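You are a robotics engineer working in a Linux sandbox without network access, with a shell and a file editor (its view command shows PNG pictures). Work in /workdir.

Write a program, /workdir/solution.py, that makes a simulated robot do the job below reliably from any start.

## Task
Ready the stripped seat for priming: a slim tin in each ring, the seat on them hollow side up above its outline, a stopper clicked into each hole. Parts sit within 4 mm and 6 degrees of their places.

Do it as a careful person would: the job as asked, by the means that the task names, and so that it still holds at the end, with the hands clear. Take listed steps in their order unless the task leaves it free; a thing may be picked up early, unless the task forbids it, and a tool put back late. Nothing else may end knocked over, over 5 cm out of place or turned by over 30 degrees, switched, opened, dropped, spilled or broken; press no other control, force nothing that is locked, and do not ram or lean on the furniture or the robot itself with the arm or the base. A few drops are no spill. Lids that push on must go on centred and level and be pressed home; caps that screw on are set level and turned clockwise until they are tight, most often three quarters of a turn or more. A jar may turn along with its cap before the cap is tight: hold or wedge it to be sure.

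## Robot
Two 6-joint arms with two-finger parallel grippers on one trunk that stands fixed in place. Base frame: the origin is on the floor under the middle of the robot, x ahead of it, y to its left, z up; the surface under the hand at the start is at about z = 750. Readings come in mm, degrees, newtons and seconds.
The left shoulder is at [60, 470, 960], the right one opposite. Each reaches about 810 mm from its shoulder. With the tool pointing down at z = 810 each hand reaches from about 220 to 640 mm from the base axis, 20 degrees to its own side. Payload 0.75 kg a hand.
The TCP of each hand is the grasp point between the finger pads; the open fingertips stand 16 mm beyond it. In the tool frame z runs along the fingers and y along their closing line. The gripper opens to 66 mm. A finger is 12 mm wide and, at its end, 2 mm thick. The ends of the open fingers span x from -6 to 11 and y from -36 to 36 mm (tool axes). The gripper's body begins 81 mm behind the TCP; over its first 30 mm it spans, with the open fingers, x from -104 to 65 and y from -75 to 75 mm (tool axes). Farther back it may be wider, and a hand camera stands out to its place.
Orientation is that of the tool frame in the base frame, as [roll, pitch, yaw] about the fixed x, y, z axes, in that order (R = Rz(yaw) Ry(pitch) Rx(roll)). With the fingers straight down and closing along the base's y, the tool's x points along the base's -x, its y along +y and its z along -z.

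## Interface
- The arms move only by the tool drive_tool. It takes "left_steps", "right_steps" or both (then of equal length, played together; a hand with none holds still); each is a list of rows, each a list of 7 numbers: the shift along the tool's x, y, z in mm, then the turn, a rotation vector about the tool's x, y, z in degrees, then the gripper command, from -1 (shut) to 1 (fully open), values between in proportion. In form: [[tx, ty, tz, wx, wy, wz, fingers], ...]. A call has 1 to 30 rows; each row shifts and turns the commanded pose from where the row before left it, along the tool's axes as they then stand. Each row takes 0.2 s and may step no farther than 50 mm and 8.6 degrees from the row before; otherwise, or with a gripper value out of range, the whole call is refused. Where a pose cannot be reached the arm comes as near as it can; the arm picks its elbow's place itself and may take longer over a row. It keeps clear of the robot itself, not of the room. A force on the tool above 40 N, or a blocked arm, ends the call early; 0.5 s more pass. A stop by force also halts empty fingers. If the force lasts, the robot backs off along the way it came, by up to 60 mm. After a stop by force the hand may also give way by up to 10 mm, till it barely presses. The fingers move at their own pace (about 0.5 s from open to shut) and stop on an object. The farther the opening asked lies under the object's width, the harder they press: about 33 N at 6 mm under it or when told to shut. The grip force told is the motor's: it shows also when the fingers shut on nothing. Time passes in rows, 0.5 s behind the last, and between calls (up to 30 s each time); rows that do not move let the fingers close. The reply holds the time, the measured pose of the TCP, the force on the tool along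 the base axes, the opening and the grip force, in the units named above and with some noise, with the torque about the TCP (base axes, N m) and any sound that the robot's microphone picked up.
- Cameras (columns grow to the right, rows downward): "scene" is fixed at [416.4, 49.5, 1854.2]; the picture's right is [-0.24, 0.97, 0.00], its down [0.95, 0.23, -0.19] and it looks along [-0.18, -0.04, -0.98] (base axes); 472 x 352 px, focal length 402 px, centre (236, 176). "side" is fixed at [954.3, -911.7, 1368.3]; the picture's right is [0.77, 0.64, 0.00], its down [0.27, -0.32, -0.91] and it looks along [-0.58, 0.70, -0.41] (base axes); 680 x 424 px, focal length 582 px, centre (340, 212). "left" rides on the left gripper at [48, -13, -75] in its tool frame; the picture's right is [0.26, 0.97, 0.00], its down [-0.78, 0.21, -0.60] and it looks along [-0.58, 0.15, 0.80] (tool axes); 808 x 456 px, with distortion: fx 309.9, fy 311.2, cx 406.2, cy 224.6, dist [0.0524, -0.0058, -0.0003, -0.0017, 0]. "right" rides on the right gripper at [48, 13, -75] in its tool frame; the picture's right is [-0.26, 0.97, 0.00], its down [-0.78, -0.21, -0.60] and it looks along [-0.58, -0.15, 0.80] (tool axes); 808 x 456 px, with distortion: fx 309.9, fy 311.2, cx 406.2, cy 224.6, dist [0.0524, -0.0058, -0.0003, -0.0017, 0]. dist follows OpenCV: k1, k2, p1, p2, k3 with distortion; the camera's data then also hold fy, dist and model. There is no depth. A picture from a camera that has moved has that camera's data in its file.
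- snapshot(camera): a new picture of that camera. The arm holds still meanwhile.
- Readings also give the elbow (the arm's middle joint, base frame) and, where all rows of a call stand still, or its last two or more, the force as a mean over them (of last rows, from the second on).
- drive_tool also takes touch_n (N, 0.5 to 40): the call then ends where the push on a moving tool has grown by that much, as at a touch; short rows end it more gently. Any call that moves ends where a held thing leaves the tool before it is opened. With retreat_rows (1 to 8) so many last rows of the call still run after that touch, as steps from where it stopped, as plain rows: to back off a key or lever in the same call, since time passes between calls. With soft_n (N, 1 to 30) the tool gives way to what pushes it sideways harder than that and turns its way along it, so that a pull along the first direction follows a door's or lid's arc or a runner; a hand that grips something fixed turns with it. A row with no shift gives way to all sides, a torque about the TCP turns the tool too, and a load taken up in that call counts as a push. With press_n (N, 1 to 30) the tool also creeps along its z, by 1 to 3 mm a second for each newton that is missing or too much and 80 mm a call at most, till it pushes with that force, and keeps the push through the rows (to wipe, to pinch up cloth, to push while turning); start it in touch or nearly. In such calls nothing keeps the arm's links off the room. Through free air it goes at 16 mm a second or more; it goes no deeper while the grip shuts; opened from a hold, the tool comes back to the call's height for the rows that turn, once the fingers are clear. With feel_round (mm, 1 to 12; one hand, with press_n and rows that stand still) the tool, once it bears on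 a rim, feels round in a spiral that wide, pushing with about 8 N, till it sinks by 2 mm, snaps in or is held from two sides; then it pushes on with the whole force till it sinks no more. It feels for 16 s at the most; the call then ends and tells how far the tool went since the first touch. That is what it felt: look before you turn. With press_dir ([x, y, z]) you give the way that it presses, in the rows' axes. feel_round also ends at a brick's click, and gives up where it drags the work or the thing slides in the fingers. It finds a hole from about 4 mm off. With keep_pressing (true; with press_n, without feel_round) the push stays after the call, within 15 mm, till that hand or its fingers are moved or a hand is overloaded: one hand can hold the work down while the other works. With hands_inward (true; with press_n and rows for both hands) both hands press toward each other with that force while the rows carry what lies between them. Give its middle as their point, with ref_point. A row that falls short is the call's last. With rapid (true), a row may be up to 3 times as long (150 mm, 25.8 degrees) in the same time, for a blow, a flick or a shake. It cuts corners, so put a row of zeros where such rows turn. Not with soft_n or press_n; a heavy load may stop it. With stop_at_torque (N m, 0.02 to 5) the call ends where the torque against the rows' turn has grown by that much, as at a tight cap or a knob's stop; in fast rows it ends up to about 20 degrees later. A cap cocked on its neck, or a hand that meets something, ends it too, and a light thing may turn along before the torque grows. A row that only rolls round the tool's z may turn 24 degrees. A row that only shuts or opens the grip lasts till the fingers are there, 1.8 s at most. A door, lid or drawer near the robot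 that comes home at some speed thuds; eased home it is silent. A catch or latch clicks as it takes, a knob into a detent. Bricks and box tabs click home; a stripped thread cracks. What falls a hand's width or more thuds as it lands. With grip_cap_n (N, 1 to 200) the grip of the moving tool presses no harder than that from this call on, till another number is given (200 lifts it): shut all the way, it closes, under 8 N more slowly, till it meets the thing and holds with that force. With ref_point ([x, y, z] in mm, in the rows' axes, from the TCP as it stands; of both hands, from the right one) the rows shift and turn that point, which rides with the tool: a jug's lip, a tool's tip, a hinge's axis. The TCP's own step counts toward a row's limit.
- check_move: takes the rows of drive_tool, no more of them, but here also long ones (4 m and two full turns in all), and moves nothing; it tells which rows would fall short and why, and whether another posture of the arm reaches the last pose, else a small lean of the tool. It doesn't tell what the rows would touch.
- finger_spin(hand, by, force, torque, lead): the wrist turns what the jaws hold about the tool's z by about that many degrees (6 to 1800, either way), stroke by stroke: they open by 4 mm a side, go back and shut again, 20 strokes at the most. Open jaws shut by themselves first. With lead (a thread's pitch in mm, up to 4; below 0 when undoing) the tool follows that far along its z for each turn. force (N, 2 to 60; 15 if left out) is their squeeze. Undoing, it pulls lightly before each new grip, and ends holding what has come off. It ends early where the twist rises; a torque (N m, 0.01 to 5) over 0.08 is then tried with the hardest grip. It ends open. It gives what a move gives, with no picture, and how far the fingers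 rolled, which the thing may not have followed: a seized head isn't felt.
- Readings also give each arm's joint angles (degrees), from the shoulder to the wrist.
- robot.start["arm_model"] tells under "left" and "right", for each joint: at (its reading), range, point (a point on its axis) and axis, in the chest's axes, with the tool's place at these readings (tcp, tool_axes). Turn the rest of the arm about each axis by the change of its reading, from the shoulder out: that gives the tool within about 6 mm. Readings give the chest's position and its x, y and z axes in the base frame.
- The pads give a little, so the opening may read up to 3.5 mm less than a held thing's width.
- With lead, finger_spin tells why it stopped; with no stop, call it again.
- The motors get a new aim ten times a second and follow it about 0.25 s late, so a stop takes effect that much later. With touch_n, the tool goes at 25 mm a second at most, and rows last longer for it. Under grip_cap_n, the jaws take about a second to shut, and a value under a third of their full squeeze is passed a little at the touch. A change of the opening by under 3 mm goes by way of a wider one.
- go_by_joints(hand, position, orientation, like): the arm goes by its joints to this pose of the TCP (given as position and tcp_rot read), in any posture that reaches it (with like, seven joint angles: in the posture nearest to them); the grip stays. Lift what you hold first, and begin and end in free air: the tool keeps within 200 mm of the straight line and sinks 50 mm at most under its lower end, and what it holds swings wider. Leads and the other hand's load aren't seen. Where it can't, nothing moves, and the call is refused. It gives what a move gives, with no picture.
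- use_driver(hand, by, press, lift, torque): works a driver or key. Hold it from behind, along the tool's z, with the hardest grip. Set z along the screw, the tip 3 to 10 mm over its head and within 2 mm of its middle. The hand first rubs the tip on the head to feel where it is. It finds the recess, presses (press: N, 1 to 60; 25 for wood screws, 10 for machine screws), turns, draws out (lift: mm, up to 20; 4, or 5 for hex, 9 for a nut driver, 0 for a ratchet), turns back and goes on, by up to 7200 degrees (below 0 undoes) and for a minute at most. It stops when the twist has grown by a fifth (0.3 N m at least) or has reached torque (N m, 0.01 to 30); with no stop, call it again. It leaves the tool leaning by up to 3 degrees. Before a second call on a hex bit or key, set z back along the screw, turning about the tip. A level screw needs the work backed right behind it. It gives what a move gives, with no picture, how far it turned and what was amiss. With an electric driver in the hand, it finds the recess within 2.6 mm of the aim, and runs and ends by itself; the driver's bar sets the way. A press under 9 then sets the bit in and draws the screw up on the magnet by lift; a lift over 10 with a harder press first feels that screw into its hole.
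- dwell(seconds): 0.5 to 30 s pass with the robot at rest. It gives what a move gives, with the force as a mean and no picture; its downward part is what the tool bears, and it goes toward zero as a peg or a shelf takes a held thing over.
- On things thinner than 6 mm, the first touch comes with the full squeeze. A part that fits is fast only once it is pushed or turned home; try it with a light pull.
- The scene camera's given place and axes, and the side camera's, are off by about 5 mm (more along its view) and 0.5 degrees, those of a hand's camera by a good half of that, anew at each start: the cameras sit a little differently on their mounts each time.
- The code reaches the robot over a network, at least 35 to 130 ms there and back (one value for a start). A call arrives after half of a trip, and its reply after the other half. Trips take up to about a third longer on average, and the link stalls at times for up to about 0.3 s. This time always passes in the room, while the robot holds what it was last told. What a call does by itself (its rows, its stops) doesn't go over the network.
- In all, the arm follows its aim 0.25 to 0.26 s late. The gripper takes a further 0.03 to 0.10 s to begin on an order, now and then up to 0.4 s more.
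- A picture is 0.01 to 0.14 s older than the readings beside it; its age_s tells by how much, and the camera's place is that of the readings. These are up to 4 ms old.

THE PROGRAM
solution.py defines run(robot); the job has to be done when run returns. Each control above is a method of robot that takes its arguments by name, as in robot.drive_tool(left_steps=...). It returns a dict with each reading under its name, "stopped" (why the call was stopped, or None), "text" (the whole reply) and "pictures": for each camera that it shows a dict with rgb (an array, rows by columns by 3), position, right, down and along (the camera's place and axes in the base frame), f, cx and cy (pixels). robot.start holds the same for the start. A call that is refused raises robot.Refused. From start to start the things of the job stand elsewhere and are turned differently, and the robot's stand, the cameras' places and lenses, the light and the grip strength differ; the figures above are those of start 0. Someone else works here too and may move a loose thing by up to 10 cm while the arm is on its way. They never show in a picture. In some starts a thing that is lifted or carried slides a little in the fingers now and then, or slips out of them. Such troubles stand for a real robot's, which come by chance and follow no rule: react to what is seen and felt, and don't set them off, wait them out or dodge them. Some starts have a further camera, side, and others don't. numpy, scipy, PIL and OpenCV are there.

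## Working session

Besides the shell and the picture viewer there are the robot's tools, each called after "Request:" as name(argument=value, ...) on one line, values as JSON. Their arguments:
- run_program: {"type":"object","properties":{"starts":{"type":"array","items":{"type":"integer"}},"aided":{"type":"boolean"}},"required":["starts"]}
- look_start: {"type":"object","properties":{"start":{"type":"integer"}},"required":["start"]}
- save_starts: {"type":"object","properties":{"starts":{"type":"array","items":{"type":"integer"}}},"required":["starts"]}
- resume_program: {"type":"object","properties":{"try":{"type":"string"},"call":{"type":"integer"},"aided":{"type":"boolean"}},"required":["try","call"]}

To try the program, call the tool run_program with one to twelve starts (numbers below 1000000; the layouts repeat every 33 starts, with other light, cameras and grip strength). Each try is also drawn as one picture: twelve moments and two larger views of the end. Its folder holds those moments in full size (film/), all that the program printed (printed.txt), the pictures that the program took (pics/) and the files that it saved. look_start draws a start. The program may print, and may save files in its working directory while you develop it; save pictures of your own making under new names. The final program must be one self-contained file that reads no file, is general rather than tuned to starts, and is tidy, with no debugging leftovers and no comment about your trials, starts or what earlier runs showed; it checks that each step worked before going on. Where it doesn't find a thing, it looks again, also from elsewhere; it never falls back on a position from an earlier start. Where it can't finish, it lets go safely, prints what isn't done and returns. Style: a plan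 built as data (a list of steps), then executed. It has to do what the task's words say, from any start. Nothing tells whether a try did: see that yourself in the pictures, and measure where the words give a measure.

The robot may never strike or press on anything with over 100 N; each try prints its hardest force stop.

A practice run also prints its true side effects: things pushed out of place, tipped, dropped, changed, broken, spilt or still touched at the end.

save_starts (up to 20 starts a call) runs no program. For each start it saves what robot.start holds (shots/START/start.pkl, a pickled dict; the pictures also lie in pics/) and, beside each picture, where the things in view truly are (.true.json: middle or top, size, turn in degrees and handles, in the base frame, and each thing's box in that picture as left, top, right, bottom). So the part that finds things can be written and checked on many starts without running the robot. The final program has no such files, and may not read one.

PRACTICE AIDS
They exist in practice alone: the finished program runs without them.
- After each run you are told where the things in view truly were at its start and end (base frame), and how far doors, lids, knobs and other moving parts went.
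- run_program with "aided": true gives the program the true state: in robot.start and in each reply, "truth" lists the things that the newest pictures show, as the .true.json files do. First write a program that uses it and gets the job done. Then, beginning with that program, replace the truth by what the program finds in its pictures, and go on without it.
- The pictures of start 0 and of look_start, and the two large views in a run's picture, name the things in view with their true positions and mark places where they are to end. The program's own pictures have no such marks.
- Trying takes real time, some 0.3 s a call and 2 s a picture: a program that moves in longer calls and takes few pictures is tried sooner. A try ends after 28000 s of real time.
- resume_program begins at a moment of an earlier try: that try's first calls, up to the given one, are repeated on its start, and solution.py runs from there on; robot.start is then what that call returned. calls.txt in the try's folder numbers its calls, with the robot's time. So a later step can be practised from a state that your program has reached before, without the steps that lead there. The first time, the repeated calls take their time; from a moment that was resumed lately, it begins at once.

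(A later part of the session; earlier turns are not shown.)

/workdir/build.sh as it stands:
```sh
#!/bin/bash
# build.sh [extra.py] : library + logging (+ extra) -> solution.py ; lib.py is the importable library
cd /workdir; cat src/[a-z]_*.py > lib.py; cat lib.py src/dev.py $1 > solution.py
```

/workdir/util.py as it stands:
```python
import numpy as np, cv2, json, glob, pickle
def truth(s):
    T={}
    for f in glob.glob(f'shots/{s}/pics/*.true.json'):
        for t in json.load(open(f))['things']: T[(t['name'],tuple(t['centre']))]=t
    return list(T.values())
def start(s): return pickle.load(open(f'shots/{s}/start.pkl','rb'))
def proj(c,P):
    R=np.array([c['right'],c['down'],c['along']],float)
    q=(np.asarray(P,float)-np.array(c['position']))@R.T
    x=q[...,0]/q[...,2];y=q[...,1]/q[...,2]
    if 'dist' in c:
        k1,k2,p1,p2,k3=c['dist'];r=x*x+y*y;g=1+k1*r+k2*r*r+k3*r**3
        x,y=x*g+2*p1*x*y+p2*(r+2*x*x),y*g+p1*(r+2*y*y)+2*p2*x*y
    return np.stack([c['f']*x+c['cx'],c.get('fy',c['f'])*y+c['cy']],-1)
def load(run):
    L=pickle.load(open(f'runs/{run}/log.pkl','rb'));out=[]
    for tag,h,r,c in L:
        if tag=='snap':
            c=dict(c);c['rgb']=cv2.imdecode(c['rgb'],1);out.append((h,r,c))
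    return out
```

```bash
cd /workdir && cat src/i_steps.py; cat sh.py k4.py again.py
```

```text
# ---------------------------------------------------------------- the steps

def find_the_board(job):
    """Parks the arms, finds the board from above, and lets each hand learn its errors from the board."""
    for arm in job.arms:
        job.body.follow({arm: arm.sweep(arm.q, arm.parked)})
    board = scene = None
    for camera in (name for name in ("scene", "side") if name in job.body.cameras and board is None):
        picture = job.body.snap(camera)
        board, scene = find_board(picture), scene or picture
    expect(board is not None, "the board is not in sight")
    job.scene = inv(board) @ scene.T
    room = Room(inv(pose(board[:3, 3] * [1, 1, 0] + (BENCH_IN_BASE - BENCH) * Z, about(Z, yaw_of(board)))))
    for arm in job.arms:
        arm.base = room.base
    job.room = room
    try:
        for arm in job.arms:
            located = 0
            for yaw, lean in ((-30, 12), (15, 24), (-60, 24), (0, 0), (45, 12), (-15, 36)):
                if located < 3:
                    job.view(arm, OUTLINE + 30 * arm.side * Y, 300, lean=lean, yaw=yaw * arm.side)
                    if not arm.mount_known:
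                        arm.find_mount(arm.snap())
                    located += job.look(arm).located
            expect(located >= 2, f"the {arm.name} hand does not see the board")
    except Trouble:
        job.room = None
        raise


def find_the_parts(job):
    """Looks for the seat, the tins and the stoppers from above and with the right hand, from other sides each time."""
    job.surveys += 1
    above, arm = job.overview(), job.arms[1]
    seats = [find_seat(above, 0, (-150, -80), (130, 500))] + [find_seat(above, TIN_HEIGHT, (-60, -160), (60, -10))] * (len(job.set_tins) == 2)
    seats = [seat for seat in seats if seat and seat.foot[2] + norm(seat.foot - OUTLINE) > 40]
    if not seats:
        job.view(job.arms[0], [0, 330 - 110 * (job.surveys % 3), 0], 360, lean=12)
        seats = [seat for seat in [find_seat(job.look(job.arms[0]), 0, (-150, 0), (130, 500))] if seat]
    expect(seats, "the seat is not in sight")
    T = levelled(max(seats, key=lambda seat: seat.share).T)
    if job.seat is None:
        job.seat = Thing("seat", T)
        job.room.things.append(job.seat)
    job.seat_is(T)
    job.seat_ready = job.seat_measured = False
    if not seat_on_tins(job):
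        job.set_tins = {}
    pictures = [above]
    for y in (-480, -290, -80) + (160,) * (job.surveys > 2):
        job.view(arm if y < 0 else job.arms[0], [0, y, 20], 340, lean=(24, 12, 36)[job.surveys % 3 - 1], yaw=(0, 35, -35)[job.surveys % 3 - 1])
        pictures.append(job.look(arm if y < 0 else job.arms[0]))
    things = [job.seat, *job.set_tins.values(), *job.clicked.values()]
    for kind, count in (("tin", 2 - len(job.set_tins)), ("stopper", 3 - len(job.clicked))):
        seen = [thing for picture in pictures for thing in find_things(picture, kind, job.room)] if count else []
        if seat_on_tins(job) and count:
            seen += [thing for picture in pictures for thing in find_things(picture, kind, job.room, (-110, -260), (110, 90), TIN_HEIGHT)]
        found = agreed([t for t in seen if all(norm(t.middle - done.middle) > 25 for done in things[1:])])
        things += found[:count]
        job.room.things = list(things)
        expect(len(found) >= count, f"a {kind} is not in sight")
    for number, ring in enumerate(RINGS):
        for tin in job.loose("tin"):
            if norm(tin.foot - ring) < 12:
                job.inspect(arm, tin)
                if in_ring(tin, ring):
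                    job.set_tins[number] = tin
    job.known = True


def in_the_way(job):
    """The stoppers that are where the seat is slid and taken up, or that would be hard to get at beside it."""
    if seat_on_tins(job):
        return []
    return [t for t in job.loose("stopper") if t.foot[1] > -100 or t.tilt > 45
            or saddle_distance(t.middle[None] - OUTLINE)[0] < np.interp(t.middle[0], [-40, 40], [50, 90])]


def clear_the_way(job):
    """Stands a stopper aside, if need be by way of a spot midway, or after moving a tin that bars the way to it."""
    stoppers = in_the_way(job)
    if (job.stand_near(stoppers, ASIDE, 100) or job.stand_near([t for t in stoppers if t.foot[1] > -60], MIDWAY, -np.inf)
            or any(job.turn_round(t) for t in stoppers if t.tilt > 45)):
        return
    tins = sorted(job.loose("tin"), key=lambda tin: min(norm(tin.foot - t.foot) for t in stoppers))
    expect(job.stand_near(tins[:1], ASIDE - 100 * Y, 100), "no hand can get at a stopper that is in the way")


def stand_a_tin(job):
    for number, ring in sorted(enumerate(RINGS), key=lambda entry: -entry[1][1]):
        astride = [tin for tin in job.loose("tin") if tin.distance(np.linspace(ring, ring + 90 * Z, 10)).min() < TIN_RADIUS + 4]
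        tin = number not in job.set_tins and job.move(job.arms, astride or job.loose("tin"), upright_at(ring), RING_HEIGHT)
        if tin:
            if in_ring(tin, ring):
                job.set_tins[number] = tin
            return
    tins = job.loose("tin")
    expect(any(job.turn_round(t) for t in tins if t.tilt > 45) or job.stand_near(tins, MIDWAY, -np.inf), "no hand can get at a tin")


def slide_the_seat(job):
    """One hand slides and turns the seat on the board, to where both hands can take it up."""
    job.view(job.arms[0], job.seat.middle, 300, lean=12)
    job.look_at_seat(job.arms[0], 4 * AT_REST)
    goal, cost = plan_pick_up_place(job.arms, job.room, job.seat)
    if plan_carry(job.arms, job.room, job.seat, [job.seat.T])[0][0] < cost + 1.5 and abs(yaw_of(job.seat.T)) < 100:
        job.seat_ready = True
        return
    arm, grip, way = plan_drag(job.arms, job.room, job.seat, goal)
    job.park(job.other(arm))
    arm.open_to(PINCH_OPENING)
    job.travel(arm, hover(job.seat.T @ grip))
    job.pinch(arm, grip)
    job.shut_on_rim([arm])
    job.slide(arm, *[shifted(S @ grip, Z) for S in way], stride=15, twist=5, free=False)
    job.seat_is(arm.tool @ inv(grip))
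    job.leave_seat([arm])


def seat_on_tins(job):
    return job.seat.foot[2] > TIN_HEIGHT - 10


def lift_the_seat(job):
    """Both hands carry the seat onto the tins."""
    holds, start = job.grip_seat(), job.seat.T
    up, over = shifted(start, CARRY_HEIGHT * Z), shifted(SEAT_PLACE, (CARRY_HEIGHT - TIN_HEIGHT) * Z)
    job.carry(holds, [start, shifted(start, 25 * Z)], 6, force=SEAT_SHARE * Z)
    for arm, hold in holds.items():
        seat = fit_thing(job.snap(arm), job.seat.at(arm.tool @ inv(hold)), ASKEW)
        dev("lifted", arm.name, dg(gap(seat.T, arm.tool @ inv(hold))), seat.share, arm.opening)
        expect(seat.share > 0.4 and seat.tilt < 12, "the seat does not come up level")
    job.carry(holds, [shifted(start, 25 * Z), up, over, shifted(SEAT_PLACE, 8 * Z)], 15, force=SEAT_SHARE * Z)
    job.centre_seat(holds, 5, force=SEAT_SHARE * Z)
    job.carry(holds, [shifted(SEAT_PLACE, 5 * Z), shifted(SEAT_PLACE, -Z)], 2, force=SEAT_SHARE * Z, free=False)
    job.centre_seat(holds, 0, force=SEAT_SHARE / 2 * Z)
    job.seat_is(SEAT_PLACE)
    job.leave_seat(job.arms)
    job.measure_seat()


def seat_in_place(job):
    far, turned = job.seat_error()
    return job.seat_measured and far < 2.3 and turned < 2.5


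def trim_the_seat(job):
    """Measures where the seat lies on the tins; both hands slide it into place if it is off."""
    if not job.seat_measured:
        job.measure_seat()
        return
    holds = job.grip_seat()
    job.carry(holds, [job.seat.T, SEAT_PLACE], 3, force=SEAT_SHARE / 2 * Z)
    job.centre_seat(holds, 0, force=SEAT_SHARE / 2 * Z)
    job.seat_is(SEAT_PLACE)
    job.leave_seat(job.arms)
    job.measure_seat()


def click_a_stopper(job, number):
    """One hand holds the seat down while the other pushes a stopper into a hole."""
    hole = apply(job.seat.T, HOLES[number])
    holders = {arm: presses(job.other(arm), hole, job.room) for arm in job.arms}
    arm = job.take(job.arms, job.loose("stopper"), lambda arm, held, room: plan_insertion(arm, held, hole, room, holders[arm])[0])
    if arm is None:
        hand_over_a_stopper(job)
        return
    _, T, press = plan_insertion(arm, arm.held, hole, job.room, holders[arm])
    expect(T is not None, "the stopper cannot be pushed in as it is held")
    job.view(arm, hole, 200, lean=12)
    job.look_at_seat(arm)
    job.park(arm)
    job.seat_measured = False
    job.hold_seat_down(job.other(arm), press)
    job.travel(arm, shifted(T, 35 * Z))
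    snapped = job.push_in(arm, number, T)
    expect(snapped, "the stopper does not snap in")
    job.body.follow({arm: [arm.q]}, free=False)
    job.clicked[number] = job.release(arm)
    holder = job.other(arm)
    holder.line(shifted(holder.tool, 10 * Z), hover(holder.tool), stride=5, free=False)
    job.look_at_seat(arm)


def hand_over_a_stopper(job):
    """Stands a stopper in the seat, over the tins, where either hand can take it."""
    outside = [t for t in job.loose("stopper") if t.foot[2] < TIN_HEIGHT or t.tilt > 45]
    spot = np.array([0.0, -70.0, TIN_HEIGHT + SEAT_FLOOR])
    moved_one = job.move(job.arms, outside, upright_at(spot)) or any(job.turn_round(t) for t in outside if t.tilt > 45)
    job.seat_measured = False
    expect(moved_one, "no hand can bring a stopper to its hole")


def parked(job):
    return all(abs(arm.q - arm.parked).max() < 0.1 for arm in job.arms)


def let_go(job):
    """Sets down whatever the hands hold, and draws them back."""
    job.known = False
    for arm in job.arms:
        if arm.held and arm.opening > 6:
            thing = arm.held.at(arm.tool @ arm.held.T)
            arm.line(shifted(arm.tool, (job.room.ground(thing.middle) - thing.hull()[:, 2].min()) * Z), stride=6, free=False)
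        if arm.held:
            job.room.things.remove(job.release(arm))
    gripping = [arm for arm in job.arms if arm.grip < -0.9]
    if gripping:
        job.leave_seat(gripping)


Step = collections.namedtuple("Step", "aim reached action attempts")

PLAN = [
    Step("the board is found", lambda job: job.room is not None, find_the_board, 3),
    Step("the parts are found", lambda job: job.known, find_the_parts, 16),
    Step("no stopper is in the way", lambda job: not in_the_way(job), clear_the_way, 14),
    Step("a tin stands in each ring", lambda job: len(job.set_tins) == 2, stand_a_tin, 10),
    Step("the seat lies within reach of both hands", lambda job: job.seat_ready or seat_on_tins(job), slide_the_seat, 12),
    Step("the seat lies on the tins", seat_on_tins, lift_the_seat, 4),
    Step("the seat lies above its outline", lambda job: seat_in_place(job) or job.clicked and job.seat_error()[0] < 9, trim_the_seat, 8),
    *[Step(f"a stopper is clicked into the {name} hole", lambda job, k=k: k in job.clicked, lambda job, k=k: click_a_stopper(job, k), 6)
      for k, name in ((2, "far rear"), (1, "near rear"), (0, "nose"))],
    Step("the seat still lies above its outline", seat_in_place, trim_the_seat, 8),
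    Step("the hands are clear", parked, lambda job: job.park(*job.arms), 3),
]


def run(robot):
    job, attempts = Job(robot), collections.Counter()
    while True:
        step = next((step for step in PLAN if not step.reached(job)), None)
        if step is None:
            print("Done: the seat is ready for priming.")
            return
        attempts[step] += 1
        if attempts[step] > step.attempts:
            break
        try:
            step.action(job)
        except Trouble as trouble:
            print(f"Not yet so that {step.aim}: {trouble}.")
            with contextlib.suppress(Trouble):
                let_go(job)
    with contextlib.suppress(Trouble):
        job.park(*job.arms)
    print("Not done:", "; ".join(later.aim for later in PLAN[PLAN.index(step):-1]) + ".")
import sys
from util import *; from mont import mont
run=sys.argv[1];P=load(run)
if len(sys.argv)==2:
    for i,(h,r,c) in enumerate(P): print(i,h,r['tag'],r['n'],end=' | ')
else:
    idx=eval(sys.argv[2]);sc=float(sys.argv[3]) if len(sys.argv)>3 else 0.7;cols=int(sys.argv[4]) if len(sys.argv)>4 else 2
    mont([np.ascontiguousarray(P[i][2]['rgb'][...,::-1]) for i in idx],cols,'v/a.png',sc,[f"{i} {P[i][0]} {P[i][1]['tag']}" for i in idx])
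from rp import *
import sys
L=pickle.load(open(f'runs/{sys.argv[1]}/log.pkl','rb'));st=L[0][2];h=sys.argv[2];n0,n1=int(sys.argv[3]),int(sys.argv[4])
np.set_printoptions(formatter={'float':lambda x:'%5.2f'%x})
ch=Chain(st['arm_model'][h],pose(st['chest position'],np.array(st['chest axes']).T))
rd=lambda r:pose(r[h+'_position'],Rotation.from_euler('xyz',r[h+'_tcp_rot'],degrees=True).as_matrix())
aim=rd(st);keys=set()
for name,kw,r,c in L[1:-1]:
    if name!='drive_tool':continue
    keys|=set(r)
    for l in r['text'].split('\n'):
        if not l.startswith(('left','right','chest','clock')):print(r['n'],l)
    if h+'_steps' not in kw:continue
    for row in kw[h+'_steps']:aim=aim@pose(row[:3],turn(np.radians(row[3:6])))
    if r['stopped']:aim=rd(r)
    if n0<=r['n']<=n1:
        q=ch.inverse(rd(r));qa=ch.inverse(aim);T,ax,pt=ch.forward(q);F=np.array(r[h+'_wrist_force']);M=np.array(r[h+'_wrist_torque'])
        tau=np.array([a@(np.cross((T[:3,3]-p)/1000,F)+M) for a,p in zip(ax,pt)])
        print(r['n'],len(kw[h+'_steps']),T[:3,3],'q-aim',np.degrees(q-qa),'tau',tau,'F',F.round())
print(keys,np.degrees(q))
"""again.py RUN [file]: replays a logged run offline against a program (as long as it makes the same calls)."""
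import sys,pickle,json,glob,cv2,numpy as np,runpy,os
class End(BaseException): pass
class Again:
    class Refused(Exception): pass
    def __init__(s,run,stop=10**9):
        s.L=pickle.load(open(f'/workdir/runs/{run}/log.pkl','rb'));s.start=dict(s.L[0][2]);s.start['pictures']={};s.i=0;s.stop=stop
        for f in glob.glob(f'/workdir/runs/{run}/pics/000_*.png'):
            c=json.load(open(f[:-4]+'.json'));c['rgb']=cv2.imread(f)[...,::-1].copy();s.start['pictures'][f.split('000_')[-1][:-4]]=c
    def __getattr__(s,name):
        def f(**kw):
            s.i+=1;e=s.L[s.i]
            if e[0]=='extra' or s.i>s.stop or (e[0]!=name and not(e[0]=='snap' and name=='snapshot' and e[1]==kw['camera'])):raise End(f'diverged at {s.i}: {name} vs {e[0]}')
            if e[0]=='snap':
                c=dict(e[3]);c['rgb']=cv2.imdecode(c['rgb'],1);return {'pictures':{e[1]:c},'truth':e[2].get('truth')}
            return {**e[2],'pictures':{}}
        return f
def load_program(path):
    g={'__name__':'prog'};exec(compile(open(path).read(),path,'exec'),g);g['save']=lambda *a:None;return g
```

```bash
cd /workdir && ./build.sh && python -c "import solution" && echo ok
```

```text
ok
```

Request:
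run_program(starts=[0,3,27], aided=true)

```text
start 0: the program ran to its end; ended at 959 s after 521 calls; force stops 0; side effects: none; picture: runs/017_start0/film.png
truly, at the start (base frame, mm): stripped seat middle [372.0, 377.0, 767.0], turned -90.0 degrees; slim tin middle [458.0, -18.0, 805.0], turned 84.0 degrees; slim tin middle [281.0, -109.0, 805.0], turned -52.0 degrees; masking stopper middle [295.0, -353.0, 763.0], turned -82.0 degrees; masking stopper middle [327.0, -367.0, 763.0], turned 31.0 degrees; masking stopper middle [395.0, -113.0, 772.0], turned 161.0 degrees; spraying board middle [372.0, 120.0, 759.0], turned -90.0 degrees; sanding block middle [545.0, 150.0, 765.0], turned -86.0 degrees; cordless drill gear slider middle [680.0, 92.0, 988.0], slid to 0.0 (shut 0.0, open 14.0); wire brush middle [522.0, -45.0, 770.0], turned -90.0 degrees; cordless drill middle [680.0, 82.0, 896.0], turned -90.0 degrees; cordless drill reversing slider middle [683.0, 101.0, 908.0], slid to 0.0 (shut 0.0, open 6.0); cordless drill trigger middle [680.0, 77.0, 904.0], slid to -0.0 (shut 0.0, open 9.0); cotton rag middle [576.0, 317.0, 756.0], its own corners [[620.0, 357.0, 753.0], [671.0, 257.0, 753.0], [518.0, 219.0, 753.0], [485.0, 383.0, 753.0]], 94% lying open; cordless drill wire brush middle [680.0, -63.0, 952.0], turned to 0.0 degrees (shut 0.0, open 360.0); flat screwdriver middle [575.0, -50.0, 765.0], turned 92.0 degrees
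truly, at the end (base frame, mm): stripped seat middle [372.0, 35.0, 859.0], turned -90.0 degrees; slim tin middle [372.0, -44.0, 805.0], turned 99.0 degrees; slim tin middle [373.0, 94.0, 805.0], turned -17.0 degrees; masking stopper middle [371.0, -86.0, 867.0], turned -67.0 degrees; masking stopper middle [314.0, 98.0, 867.0], turned 173.0 degrees; masking stopper middle [430.0, 98.0, 867.0], turned 146.0 degrees; steel parts dish middle [575.0, -418.0, 771.0], turned -90.0 degrees; lid middle [715.0, -460.0, 985.0], turned -110.0 degrees
truly, parts that move: cordless drill gear slider slides from 0 (shut) to 14 (open) mm: 0 at the start, 0 to 0 on the way, 0 at the end; cordless drill reversing slider slides from 0 (shut) to 6 (open) mm: 0 at the start, 0 to 0 on the way, 0 at the end; cordless drill trigger slides from 0 (shut) to 9 (open) mm: -0 at the start, -0 to -0 on the way, -0 at the end; cordless drill wire brush turns from 0 (shut) to 360 (open) degrees: 0 at the start, 0 to 0 on the way, 0 at the end
Not yet so that a tin stands in each ring: a tin is not where it was.
Not yet so that the parts are found: a tin is not in sight.
Not yet so that no stopper is in the way: a stopper is not where it was.
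Done: the seat is ready for priming.

start 3: the program ran to its end; ended at 1356 s after 857 calls; force stops 0; side effects: none; picture: runs/017_start3/film.png
truly, at the start (base frame, mm): stripped seat middle [422.0, 327.0, 767.0], turned -90.0 degrees; slim tin middle [468.0, -134.0, 805.0], turned -117.0 degrees; slim tin middle [416.0, -329.0, 805.0], turned -136.0 degrees; masking stopper middle [347.0, -382.0, 763.0], turned 57.0 degrees; masking stopper middle [304.0, -64.0, 763.0], turned -131.0 degrees; masking stopper middle [483.0, -197.0, 772.0], turned 118.0 degrees; spraying board middle [422.0, 70.0, 759.0], turned -90.0 degrees; wire brush middle [572.0, -95.0, 770.0], turned -90.0 degrees; sanding block middle [595.0, 100.0, 765.0], turned -86.0 degrees; cordless drill gear slider middle [730.0, 42.0, 988.0], slid to 0.0 (shut 0.0, open 14.0); cordless drill wire brush middle [730.0, -113.0, 952.0], turned to 0.0 degrees (shut 0.0, open 360.0); cotton rag middle [626.0, 267.0, 756.0], its own corners [[670.0, 307.0, 753.0], [721.0, 207.0, 753.0], [568.0, 169.0, 753.0], [535.0, 333.0, 753.0]], 94% lying open
truly, at the end (base frame, mm): stripped seat middle [422.0, -15.0, 859.0], turned -90.0 degrees; slim tin middle [424.0, 43.0, 805.0], turned -105.0 degrees; slim tin middle [423.0, -94.0, 805.0], turned -121.0 degrees; masking stopper middle [364.0, 48.0, 867.0], turned 66.0 degrees; masking stopper middle [480.0, 48.0, 867.0], turned -145.0 degrees; masking stopper middle [358.0, 12.0, 861.0], turned 56.0 degrees; rusty nut middle [575.0, 435.0, 752.0], turned -90.0 degrees
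truly, parts that move: cordless drill gear slider slides from 0 (shut) to 14 (open) mm: 0 at the start, 0 to 0 on the way, 0 at the end; cordless drill wire brush turns from 0 (shut) to 360 (open) degrees: 0 at the start, 0 to 0 on the way, 0 at the end; cordless drill reversing slider slides from 0 (shut) to 6 (open) mm: 0 at the start, 0 to 0 on the way, 0 at the end; cordless drill trigger slides from 0 (shut) to 9 (open) mm: -0 at the start, -0 to -0 on the way, -0 at the end
Not yet so that a stopper is clicked into the near rear hole: the stopper does not snap in.
Not yet so that a stopper is clicked into the near rear hole: the stopper does not snap in.
Not yet so that a stopper is clicked into the near rear hole: the stopper does not snap in.
Not yet so that a stopper is clicked into the near rear hole: no hand can bring a stopper to its hole.
Not yet so that a stopper is clicked into the nose hole: no hand can bring a stopper to its hole.
Not yet so that a stopper is clicked into the nose hole: no hand can bring a stopper to its hole.
Not yet so that a stopper is clicked into the nose hole: no hand can bring a stopper to its hole.
Not yet so that a stopper is clicked into the nose hole: no hand can bring a stopper to its hole.
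Not yet so that a stopper is clicked into the nose hole: no hand can bring a stopper to its hole.
Not yet so that a stopper is clicked into the nose hole: no hand can bring a stopper to its hole.
Not done: a stopper is clicked into the nose hole; the seat still lies above its outline.

start 27: the program ran to its end; ended at 1260 s after 610 calls; force stops 0; side effects: stopper on the floor; stopper on the floor; stopper on the floor; picture: runs/017_start27/film.png
truly, at the start (base frame, mm): stripped seat middle [422.0, 278.0, 767.0], turned -90.0 degrees; slim tin middle [419.0, -74.0, 805.0], turned -66.0 degrees; slim tin middle [444.0, -475.0, 796.0], turned -125.0 degrees; masking stopper middle [319.0, -181.0, 772.0], turned 21.0 degrees; masking stopper middle [362.0, -191.0, 772.0], turned 93.0 degrees; masking stopper middle [339.0, -117.0, 772.0], turned 108.0 degrees; spraying board middle [422.0, 20.0, 759.0], turned -90.0 degrees; wire brush middle [572.0, -145.0, 770.0], turned -90.0 degrees; hub cap middle [625.0, -350.0, 782.0], turned -70.0 degrees; flat screwdriver middle [625.0, -150.0, 765.0], turned 92.0 degrees; tricycle wheel middle [625.0, -350.0, 765.0], turned -70.0 degrees; cordless drill wire brush middle [730.0, -163.0, 952.0], turned to 0.0 degrees (shut 0.0, open 360.0); sanding block middle [595.0, 50.0, 765.0], turned -86.0 degrees; cordless drill gear slider middle [730.0, -8.0, 988.0], slid to 0.0 (shut 0.0, open 14.0); lid middle [760.0, -335.0, 869.0], turned -85.0 degrees; cotton rag middle [626.0, 217.0, 756.0], its own corners [[670.0, 257.0, 753.0], [721.0, 157.0, 753.0], [568.0, 119.0, 753.0], [535.0, 283.0, 753.0]], 94% lying open
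truly, at the end (base frame, mm): stripped seat middle [422.0, -65.0, 859.0], turned -91.0 degrees; slim tin middle [422.0, -8.0, 805.0], turned -66.0 degrees; slim tin middle [422.0, -143.0, 805.0], turned -79.0 degrees; masking stopper middle [973.0, -809.0, 7.0], turned -105.0 degrees; masking stopper middle [451.0, -828.0, 7.0], turned -126.0 degrees; masking stopper middle [1028.0, -974.0, 7.0], turned 67.0 degrees; steel parts dish middle [625.0, -518.0, 771.0], turned -90.0 degrees
truly, parts that move: cordless drill wire brush turns from 0 (shut) to 360 (open) degrees: 0 at the start, 0 to 0 on the way, 0 at the end; cordless drill gear slider slides from 0 (shut) to 14 (open) mm: 0 at the start, 0 to 0 on the way, 0 at the end; cordless drill trigger slides from 0 (shut) to 9 (open) mm: -0 at the start, -0 to -0 on the way, -0 at the end; cordless drill reversing slider slides from 0 (shut) to 6 (open) mm: 0 at the start, 0 to 0 on the way, 0 at the end
Not yet so that a tin stands in each ring: the tin is not well held.
Not yet so that the seat lies on the tins: the seat does not come up level.
Not yet so that the seat lies on the tins: the seat does not come up level.
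Not yet so that a stopper is clicked into the far rear hole: the seat is not where it was.
Not yet so that a stopper is clicked into the far rear hole: the seat is not where it was.
Not yet so that a stopper is clicked into the far rear hole: the seat is not where it was.
Not yet so that a stopper is clicked into the far rear hole: no hand can bring a stopper to its hole.
Not yet so that the parts are found: a stopper is not in sight.
Not yet so that a stopper is clicked into the far rear hole: no hand can bring a stopper to its hole.
Not yet so that a stopper is clicked into the far rear hole: a stopper is not where it was.
Not yet so that the parts are found: a stopper is not in sight.
Not yet so that the parts are found: a stopper is not in sight.
Not done: a stopper is clicked into the far rear hole; a stopper is clicked into the near rear hole; a stopper is clicked into the nose hole; the seat still lies above its outline.
```

```bash
cd /workdir && cat runs/017_start0/notes.txt | cut -c1-230
```

```text
[0] == the board is found clock 0.00
[18] == the parts are found clock 37.70
[26]    seat [  0.1 258.7   8. ] tilt 0 yaw 0.0 | err [0.1 1.7 0. ] tilt 0 yaw 0.0
[26]    tin [  99.5 -120.8   34.2] tilt 3  | err [ 13.5  17.2 -11.8] tilt 0
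[26]    tin [ -89.2 -224.9   40.5] tilt 1  | err [ 1.8  4.1 -5.5] tilt 0
[26]    stopper [  23.1 -232.    15.8] tilt 0  | err [0.1 1.  2.8] tilt 0
[26]    stopper [ -44.9 -485.6    4.7] tilt 1  | err [0.1 1.4 0.7] tilt 0
[26]    stopper [ -77.  -471.2    4.4] tilt 1  | err [-0.   1.8  0.4] tilt 0
[26] == no stopper is in the way clock 50.20
[28] inspect right stopper [  21.8 -233.4   18.9] tilt 2  | err [-1.2 -0.4  5.9] tilt 0
[39] check_hold right [ 2.9  0.6 13.4] axis [  5.2  -0.3 -99.9] w 11.70 stopper [  20.4 -232.5   57.9] tilt 3  | err [-2.6 -1.5  3.9] tilt 1
[41] check_hold right [ 2.8  0.6 13.7] axis [  7.   -0.2 -99.8] w 11.70 stopper [  14.4 -363.5   48.3] tilt 1  | err [-2.6  0.5  4.3] tilt 2
[50] inspect right stopper [  17.4 -365.2   17.9] tilt 1  | err [-0.6  0.8  4.9] tilt 0
[50] == a tin stands in each ring clock 84.20
[54] inspect left tin [ -89.7 -231.1   42. ] tilt 1  | err [ 1.3 -2.1 -4. ] tilt 0
[68] check_hold left [11.4  0.3 22.9] axis [-21.5  -0.1 -97.7] w 54.90 tin [ -91.8 -223.    73.4] tilt 1  | err [ 1.2 -1.  22.4] tilt 0
[70] check_hold left [ 8.9  0.3 12.7] axis [-23.4   0.4 -97.2] w 54.90 tin [  0.2 -29.4  97.8] tilt 1  | err [ 1.2 -0.4 33.8] tilt 1
[107] inspect left tin [  1.1 -28.2  42.7] tilt 0  | err [ 1.1 -1.2 -3.3] tilt 0
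[107] == a tin stands in each ring clock 151.80
[110] PRINT Not yet so that a tin stands in each ring: a tin is not where it was.
[110] == the parts are found clock 164.00
[118] PRINT Not yet so that the parts are found: a tin is not in sight.
[118] == the parts are found clock 179.10
[129]    seat [ -0.4 259.2   8. ] tilt 0 yaw 0.0 | err [-0.4  1.2  0. ] tilt 0 yaw 0.0
[129]    tin [ 100.9 -128.4   41. ] tilt 5  | err [15.9  8.6 -5. ] tilt 0
[129]    tin [  4.  -37.9  41.4] tilt 2  | err [  4.  -10.9  -4.6] tilt 0
[129]    stopper [  17.5 -363.9   13.6] tilt 1  | err [0.5 1.1 0.6] tilt 0
[129]    stopper [ -45.  -485.7    4.5] tilt 1  | err [0.  1.3 0.5] tilt 0
[129]    stopper [  36.7 -365.9    1.5] tilt 90  | err [ 19.7  -0.9 -11.5] tilt 0
[129] == no stopper is in the way clock 210.70
[132] PRINT Not yet so that no stopper is in the way: a stopper is not where it was.
[132] == the parts are found clock 237.70
[146] inspect right tin [  2.4 -23.3  41.5] tilt 2  | err [ 2.4  3.7 -4.5] tilt 0
[146]    seat [ -0.4 259.3   8. ] tilt 0 yaw -0.0 | err [-0.4  1.3  0. ] tilt 0 yaw 0.0
[146]    tin [  2.4 -23.3  41.5] tilt 2  | err [ 2.4  3.7 -4.5] tilt 0
[146]    tin [  92.1 -134.6   40.9] tilt 3  | err [ 7.1  2.4 -5.1] tilt 0
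[146]    stopper [  17.4 -363.9   13.7] tilt 1  | err [0.4 1.1 0.7] tilt 0
[146]    stopper [ -45.  -485.7    4.6] tilt 1  | err [0.  1.3 0.6] tilt 0
[146]    stopper [ -77.  -471.1    4.6] tilt 1  | err [0.  1.9 0.6] tilt 0
[146] == a tin stands in each ring clock 283.50
[149] inspect left tin [  1.  -28.3  42.9] tilt 0  | err [ 1.  -1.3 -3.1] tilt 0
[161] check_hold left [ 2.3  0.4 23.5] axis [   1.3   -1.2 -100. ] w 55.00 tin [  0.9 -27.2  82. ] tilt 0  | err [ 0.9 -1.2 -2. ] tilt 0
[163] check_hold left [ 2.2  0.4 23.5] axis [   1.1   -1.2 -100. ] w 55.00 tin [ -0.  -25.5  78.6] tilt 0  | err [ 1.  -1.5 -2.4] tilt 0
[170] inspect left tin [ -0.3 -27.4  42.8] tilt 1  | err [ 1.7 -1.4 -3.2] tilt 0
[170] == a tin stands in each ring clock 319.20
[173] inspect right tin [  86.9 -135.5   42.4] tilt 1  | err [ 1.9  1.5 -3.6] tilt 0
[185] check_hold right [ 6.6 -0.1 22.6] axis [-22.5  -0.5 -97.4] w 54.80 tin [  84.4 -137.3   76.3] tilt 1  | err [ 0.4  0.7 -2.7] tilt 1
[187] check_hold right [ 6.7 -0.1 22.5] axis [-22.8  -0.7 -97.4] w 54.80 tin [   4.2 -160.9   86.1] tilt 1  | err [ 1.2  0.1 -1.9] tilt 0
[194] inspect right tin [   0.7 -162.3   42.3] tilt 1  | err [ 1.7  1.7 -3.7] tilt 0
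[194] == the seat lies within reach of both hands clock 354.50
[197] look_at_seat left seat [  0.4 257.2   7.8] tilt 0 yaw -0.1 | err [ 0.4 -0.8 -0.2] tilt 0 yaw 0.0 (array([ 33, 162]), array([100.,  64.]))
[200] look_at_seat left seat [  0.1 257.6   8. ] tilt 0 yaw -0.1 | err [ 0.1 -0.4 -0. ] tilt 0 yaw 0.0 (array([30, 66]), array([100.,  93.]))
[212] == the seat lies within reach of both hands clock 399.50
[214] look_at_seat left seat [-49.9  97.9   7.9] tilt 0 yaw -25.4 | err [ 0.1 -1.1 -0.1] tilt 0 yaw -26.0 (array([ 68, 183]), array([93., 75.]))
[214] == the seat lies on the tins clock 403.00
[218] look_at_seat right seat [-50.1  97.6   7.9] tilt 0 yaw -25.8 | err [-0.1 -1.4 -0.1] tilt 0 yaw -26.0 (array([ 21, 151]), array([78., 63.]))
[222] look_at_seat left seat [-50.4  97.6   7.8] tilt 0 yaw -25.1 | err [-0.4 -1.4 -0.2] tilt 0 yaw -26.0 (array([ 82, 144]), array([94., 62.]))
[222] measure_seat seat [-50.2  97.6   7.9] tilt 0 yaw -25.4 | err [-0.2 -1.4 -0.1] tilt 0 yaw -26.0
[228] look_at_seat left seat [-49.3  98.3   7.9] tilt 0 yaw -26.0 | err [ 0.7 -0.7 -0.1] tilt 0 yaw -26.0 (array([ 0, 52]), array([ 0., 81.]))
[235] look_at_seat right seat [-50.1  97.9   7.9] tilt 0 yaw -25.9 | err [-0.1 -1.1 -0.1] tilt 0 yaw -26.0 (array([ 51, 121]), array([96., 88.]))
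[242] lifted left [ 2.8 -0.6 -0.7 -0.4 -0.8  1. ] 0.60 4.20
[243] lifted right [-0.8  1.4  2.3  2.  -0.3  0.2] 0.47 3.20
[254] look_at_seat right seat [ -0.8 -84.6  99.9] tilt 0 yaw 0.1 | err [ 1.2  0.4 -0.1] tilt 0 yaw 0.0 (array([  2, 148]), array([100.,  68.]))
[257] look_at_seat left seat [ -1.  -85.2  99.9] tilt 0 yaw 0.1 | err [ 1.  -0.2 -0.1] tilt 0 yaw 0.0 (array([ 24, 117]), array([89., 56.]))
[257] measure_seat seat [ -0.9 -84.9  99.9] tilt 0 yaw 0.1 | err [ 1.1  0.1 -0.1] tilt 0 yaw 0.0
[257] == a stopper is clicked into the far rear hole clock 497.40
[260] inspect right stopper [  17.2 -364.4   17.5] tilt 2  | err [0.2 0.6 4.5] tilt 0
[271] check_hold right [ 5.4  0.2 11.3] axis [-57.2  -0.5 -82. ] w 11.90 stopper [  14.8 -365.9   56.1] tilt 7  | err [-1.2 -1.9  0.1] tilt 1
[273] look_at_seat right seat [ -1.2 -84.2  99.9] tilt 0 yaw 0.4 | err [ 0.8  0.8 -0.1] tilt 0 yaw 0.0 (array([ 0, 79]), array([ 0., 64.]))
[277] look_at_seat left seat [ -0.9 -81.  100. ] tilt 0 yaw 0.4 | err [1.1 4.  0. ] tilt 0 yaw 0.0 (array([ 0, 80]), array([ 0., 47.]))
[285] look_at_seat right seat [ -1.8 -83.8 100. ] tilt 0 yaw -0.0 | err [ 0.2  1.2 -0. ] tilt 0 yaw 0.0 (array([ 0, 55]), array([ 0., 67.]))
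[285] check_hold right [ 9.9  0.8 14. ] axis [-52.4  -0.6 -85.2] w 11.20 stopper [ 53.8 -23.9 139.8] tilt 3  | err [-2.2 -3.9  3.8] tilt 5
[290] look_at_seat right seat [ -2.2 -83.   98.8] tilt 2 yaw -0.5 | err [-1.2  2.  -1.2] tilt 0 yaw 0.0 None
[290] check_hold right [10.   0.7 14.6] axis [-55.    0.3 -83.5] w 11.20 stopper [ 57.2 -20.8 115.9] tilt 2  | err [-1.8 -2.8  3.9] tilt 8
[299] push 1 [0.3 0.3 7.5] [0.2 1.  7.8] 
[301] look_at_seat right seat [ -1.4 -82.8  99. ] tilt 2 yaw 0.1 | err [-0.4  2.2 -1. ] tilt 0 yaw 1.0 None
[301] check_hold right [ 9.8  0.7 15. ] axis [-55.5   0.6 -83.2] w 11.20 stopper [ 56.5 -20.5 115.5] tilt 0  | err [-1.5 -2.5  3.5] tilt 7
[310] click_a_stopper/push_in/slide STOP None HEARD snap
[310] push 2 [-0.1 -0.6  5. ] [1.  2.3 3.1] snap
[315] look_at_seat right seat [  1.2 -86.3 100. ] tilt 0 yaw 2.2 | err [-4.8 -1.3  0. ] tilt 0 yaw 6.0 (array([ 0, 39]), array([ 0., 53.]))
[315] == a stopper is clicked into the near rear hole clock 582.70
[318] inspect right stopper [ -45.  -487.     8.1] tilt 1  | err [ 0.  -0.   4.1] tilt 0
[332] check_hold right [ 1.1  0.4 11.4] axis [ 64.3   0.5 -76.6] w 11.50 stopper [ -44.2 -485.4   49.1] tilt 2  | err [1.8 1.6 3.1] tilt 0
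[334] look_at_seat right seat [  5.8 -85.8 100. ] tilt 0 yaw 4.9 | err [-0.2 -0.8 -0. ] tilt 0 yaw 6.0 (array([ 4, 93]), array([100.,  71.]))
[338] look_at_seat left seat [  6.4 -86.5  99.9] tilt 0 yaw 5.8 | err [ 0.4 -1.5 -0.1] tilt 0 yaw 6.0 (array([19, 55]), array([66., 68.]))
[344] look_at_seat right seat [  6.9 -85.4 100. ] tilt 0 yaw 5.8 | err [-0.1 -0.4 -0. ] tilt 0 yaw 6.0 (array([ 1, 43]), array([100.,  86.]))
[344] check_hold right [-5.8  0.7 19.5] axis [ 62.4   0.9 -78.1] w 10.90 stopper [-62.3 -24.9 131.2] tilt 2  | err [-0.3 -1.9  3.2] tilt 2
[346] look_at_seat right seat [  7.1 -85.  100. ] tilt 0 yaw 5.8 | err [ 0.1  0.  -0. ] tilt 0 yaw 6.0 (array([ 1, 35]), array([100.,  78.]))
[346] check_hold right [-6.   0.7 19.7] axis [ 63.4   1.1 -77.4] w 10.90 stopper [-57.6 -29.9 117.1] tilt 1  | err [ 0.4 -1.9  4.1] tilt 1
[349] click_a_stopper/push_in/slide STOP None HEARD snap
[349] push 1 [-0.2  0.5  7.4] [0.8 0.1 4.3] snap
[354] look_at_seat right seat [  8.4 -85.3 100. ] tilt 0 yaw 5.9 | err [ 1.4 -0.3 -0. ] tilt 0 yaw 5.0 (array([21, 55]), array([100.,  71.]))
[354] == a stopper is clicked into the nose hole clock 654.50
[357] inspect right stopper [ -77.  -473.3    7.2] tilt 1  | err [-0.  -0.3  3.2] tilt 0
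[368] check_hold right [ 2.6  0.5 12.5] axis [  3.3  -0.4 -99.9] w 11.60 stopper [ -75.5 -470.5   51.2] tilt 4  | err [-1.5 -0.5  2.2] tilt 1
[370] look_at_seat right seat [  6.8 -85.6  99.9] tilt 0 yaw 5.3 | err [-0.2 -0.6 -0.1] tilt 0 yaw 5.0 (array([ 18, 102]), array([86., 65.]))
[374] look_at_seat left seat [  7.7 -86.   99.9] tilt 0 yaw 5.4 | err [ 0.7 -1.  -0.1] tilt 0 yaw 5.0 (array([22, 39]), array([79., 51.]))
[380] look_at_seat right seat [  8.2 -85.8 100. ] tilt 0 yaw 4.8 | err [ 1.2 -0.8 -0. ] tilt 0 yaw 5.0 (array([34, 85]), array([97., 80.]))
[380] check_hold right [ 2.8  0.8 12.8] axis [   1.   -1. -100.] w 11.50 stopper [  21.4 -207.8  143.2] tilt 2  | err [-1.6 -1.8  6.2] tilt 4
[385] look_at_seat right seat [  8.3 -85.5 100. ] tilt 0 yaw 5.2 | err [ 0.3 -0.5 -0. ] tilt 0 yaw 5.0 (array([39, 35]), array([93., 53.]))
[385] check_hold right [ 2.9  0.8 13.2] axis [   2.3   -0.9 -100. ] w 11.50 stopper [  18.2 -206.6  117.8] tilt 1  | err [-1.8 -1.6  3.8] tilt 2
[394] push 1 [0.9 0.5 8.6] [2.9 2.2 7.1] 
[396] look_at_seat right seat [  8.4 -85.2 100. ] tilt 0 yaw 5.2 | err [ 0.4 -0.2 -0. ] tilt 0 yaw 5.0 (array([37, 43]), array([97., 66.]))
[396] check_hold right [ 3.7  0.7 12.3] axis [  -2.9   -1.1 -100. ] w 11.80 stopper [  20.  -205.9  116.8] tilt 3  | err [-2.  -1.9  4.8] tilt 9
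[405] click_a_stopper/push_in/slide STOP None HEARD snap
[405] push 2 [1.1 0.5 7.9] [2.7 0.2 4.5] snap
[410] look_at_seat right seat [  9.1 -84.6 100. ] tilt 0 yaw 6.7 | err [ 0.1  0.4 -0. ] tilt 0 yaw 6.0 (array([33, 62]), array([94., 65.]))
[410] == the seat lies above its outline clock 731.00
[413] look_at_seat right seat [  9.4 -85.3 100. ] tilt 0 yaw 6.6 | err [ 0.4 -0.3 -0. ] tilt 0 yaw 6.0 (array([ 0, 92]), array([ 0., 71.]))
[416] look_at_seat left seat [ 12.8 -88.6 100.1] tilt 0 yaw 6.4 | err [ 3.8 -3.6  0.1] tilt 0 yaw 6.0 (array([23, 77]), array([88., 57.]))
[416] measure_seat seat [ 11.1 -87.  100. ] tilt 0 yaw 6.5 | err [ 2.1 -2.   0. ] tilt 0 yaw 6.0
[416] == the seat lies above its outline clock 748.00
[419] look_at_seat right seat [  9.7 -84.7 100. ] tilt 0 yaw 6.5 | err [ 0.7  0.3 -0. ] tilt 0 yaw 6.0 (array([ 0, 92]), array([ 0., 71.]))
[422] look_at_seat left seat [ 13.5 -88.2 100.1] tilt 0 yaw 6.4 | err [ 4.5 -3.2  0.1] tilt 0 yaw 6.0 (array([21, 76]), array([84., 57.]))
[422] measure_seat seat [ 11.6 -86.5 100. ] tilt 0 yaw 6.5 | err [ 2.6 -1.5  0. ] tilt 0 yaw 6.0
[427] look_at_seat left seat [ 11.3 -84.9  99.7] tilt 1 yaw 7.6 | err [ 2.3  0.1 -0.3] tilt 0 yaw 6.0 None
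[432] look_at_seat right seat [  9.7 -85.5 100. ] tilt 0 yaw 6.5 | err [ 0.7 -0.5 -0. ] tilt 0 yaw 6.0 (array([37, 90]), array([100.,  80.]))
[448] look_at_seat right seat [  0.1 -86.  100. ] tilt 0 yaw -0.7 | err [ 0.1 -1.  -0. ] tilt 0 yaw -1.0 (array([ 3, 82]), array([100.,  62.]))
[451] look_at_seat left seat [  3.3 -88.1 100.1] tilt 0 yaw -0.6 | err [ 3.3 -3.1  0.1] tilt 0 yaw -1.0 (array([24, 68]), array([89., 54.]))
[451] measure_seat seat [  1.7 -87.  100. ] tilt 0 yaw -0.6 | err [ 1.7 -2.   0. ] tilt 0 yaw -1.0
[451] == the seat still lies above its outline clock 817.30
[454] look_at_seat right seat [ -0.  -86.3  99.9] tilt 0 yaw -0.7 | err [-0.  -1.3 -0.1] tilt 0 yaw -1.0 (array([ 5, 85]), array([100.,  65.]))
[457] look_at_seat left seat [  3.2 -88.3 100. ] tilt 0 yaw -0.6 | err [ 3.2 -3.3  0. ] tilt 0 yaw -1.0 (array([24, 60]), array([89., 48.]))
[457] measure_seat seat [  1.6 -87.3 100. ] tilt 0 yaw -0.6 | err [ 1.6 -2.3 -0. ] tilt 0 yaw -1.0
[462] look_at_seat left seat [  1.1 -84.8 100. ] tilt 0 yaw 0.1 | err [ 1.1  0.2 -0. ] tilt 0 yaw -1.0 (array([ 1, 31]), array([100.,  97.]))
[469] look_at_seat right seat [  0.3 -85.2 100. ] tilt 0 yaw -0.6 | err [ 0.3 -0.2 -0. ] tilt 0 yaw -1.0 (array([37, 91]), array([97., 80.]))
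[486] look_at_seat right seat [  0.1 -86.2 100. ] tilt 0 yaw -0.6 | err [ 0.1 -1.2 -0. ] tilt 0 yaw 0.0 (array([ 3, 85]), array([100.,  65.]))
[489] look_at_seat left seat [  3.3 -88.5 100. ] tilt 0 yaw -0.4 | err [ 3.3 -3.5  0. ] tilt 0 yaw 0.0 (array([24, 61]), array([89., 48.]))
[489] measure_seat seat [  1.7 -87.3 100. ] tilt 0 yaw -0.5 | err [ 1.7 -2.3 -0. ] tilt 0 yaw 0.0
[489] == the seat still lies above its outline clock 888.60
[492] look_at_seat right seat [  0.5 -84.6 100. ] tilt 0 yaw -0.4 | err [ 0.5  0.4 -0. ] tilt 0 yaw 0.0 (array([ 5, 88]), array([100.,  67.]))
[495] look_at_seat left seat [  3.  -88.7 100.1] tilt 0 yaw -0.5 | err [ 3.  -3.7  0.1] tilt 0 yaw 0.0 (array([25, 66]), array([89., 50.]))
[495] measure_seat seat [  1.8 -86.7 100. ] tilt 0 yaw -0.4 | err [ 1.8 -1.7  0. ] tilt 0 yaw 0.0
[500] look_at_seat left seat [  1.3 -85.   98.8] tilt 0 yaw -0.2 | err [ 1.3  0.  -1.2] tilt 0 yaw 0.0 None
[505] look_at_seat right seat [  0.5 -85.6 100. ] tilt 0 yaw -0.5 | err [ 0.5 -0.6 -0. ] tilt 0 yaw 0.0 (array([37, 87]), array([97., 81.]))
[517] look_at_seat right seat [  0.5 -84.9 100. ] tilt 0 yaw -0.3 | err [ 0.5  0.1 -0. ] tilt 0 yaw 0.0 (array([ 3, 85]), array([100.,  65.]))
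[520] look_at_seat left seat [  3.1 -88.  100. ] tilt 0 yaw -0.3 | err [ 3.1 -3.   0. ] tilt 0 yaw 0.0 (array([24, 60]), array([89., 48.]))
[520] measure_seat seat [  1.8 -86.4 100. ] tilt 0 yaw -0.3 | err [ 1.8 -1.4 -0. ] tilt 0 yaw 0.0
[520] == the hands are clear clock 954.10
[521] PRINT Done: the seat is ready for priming.
```

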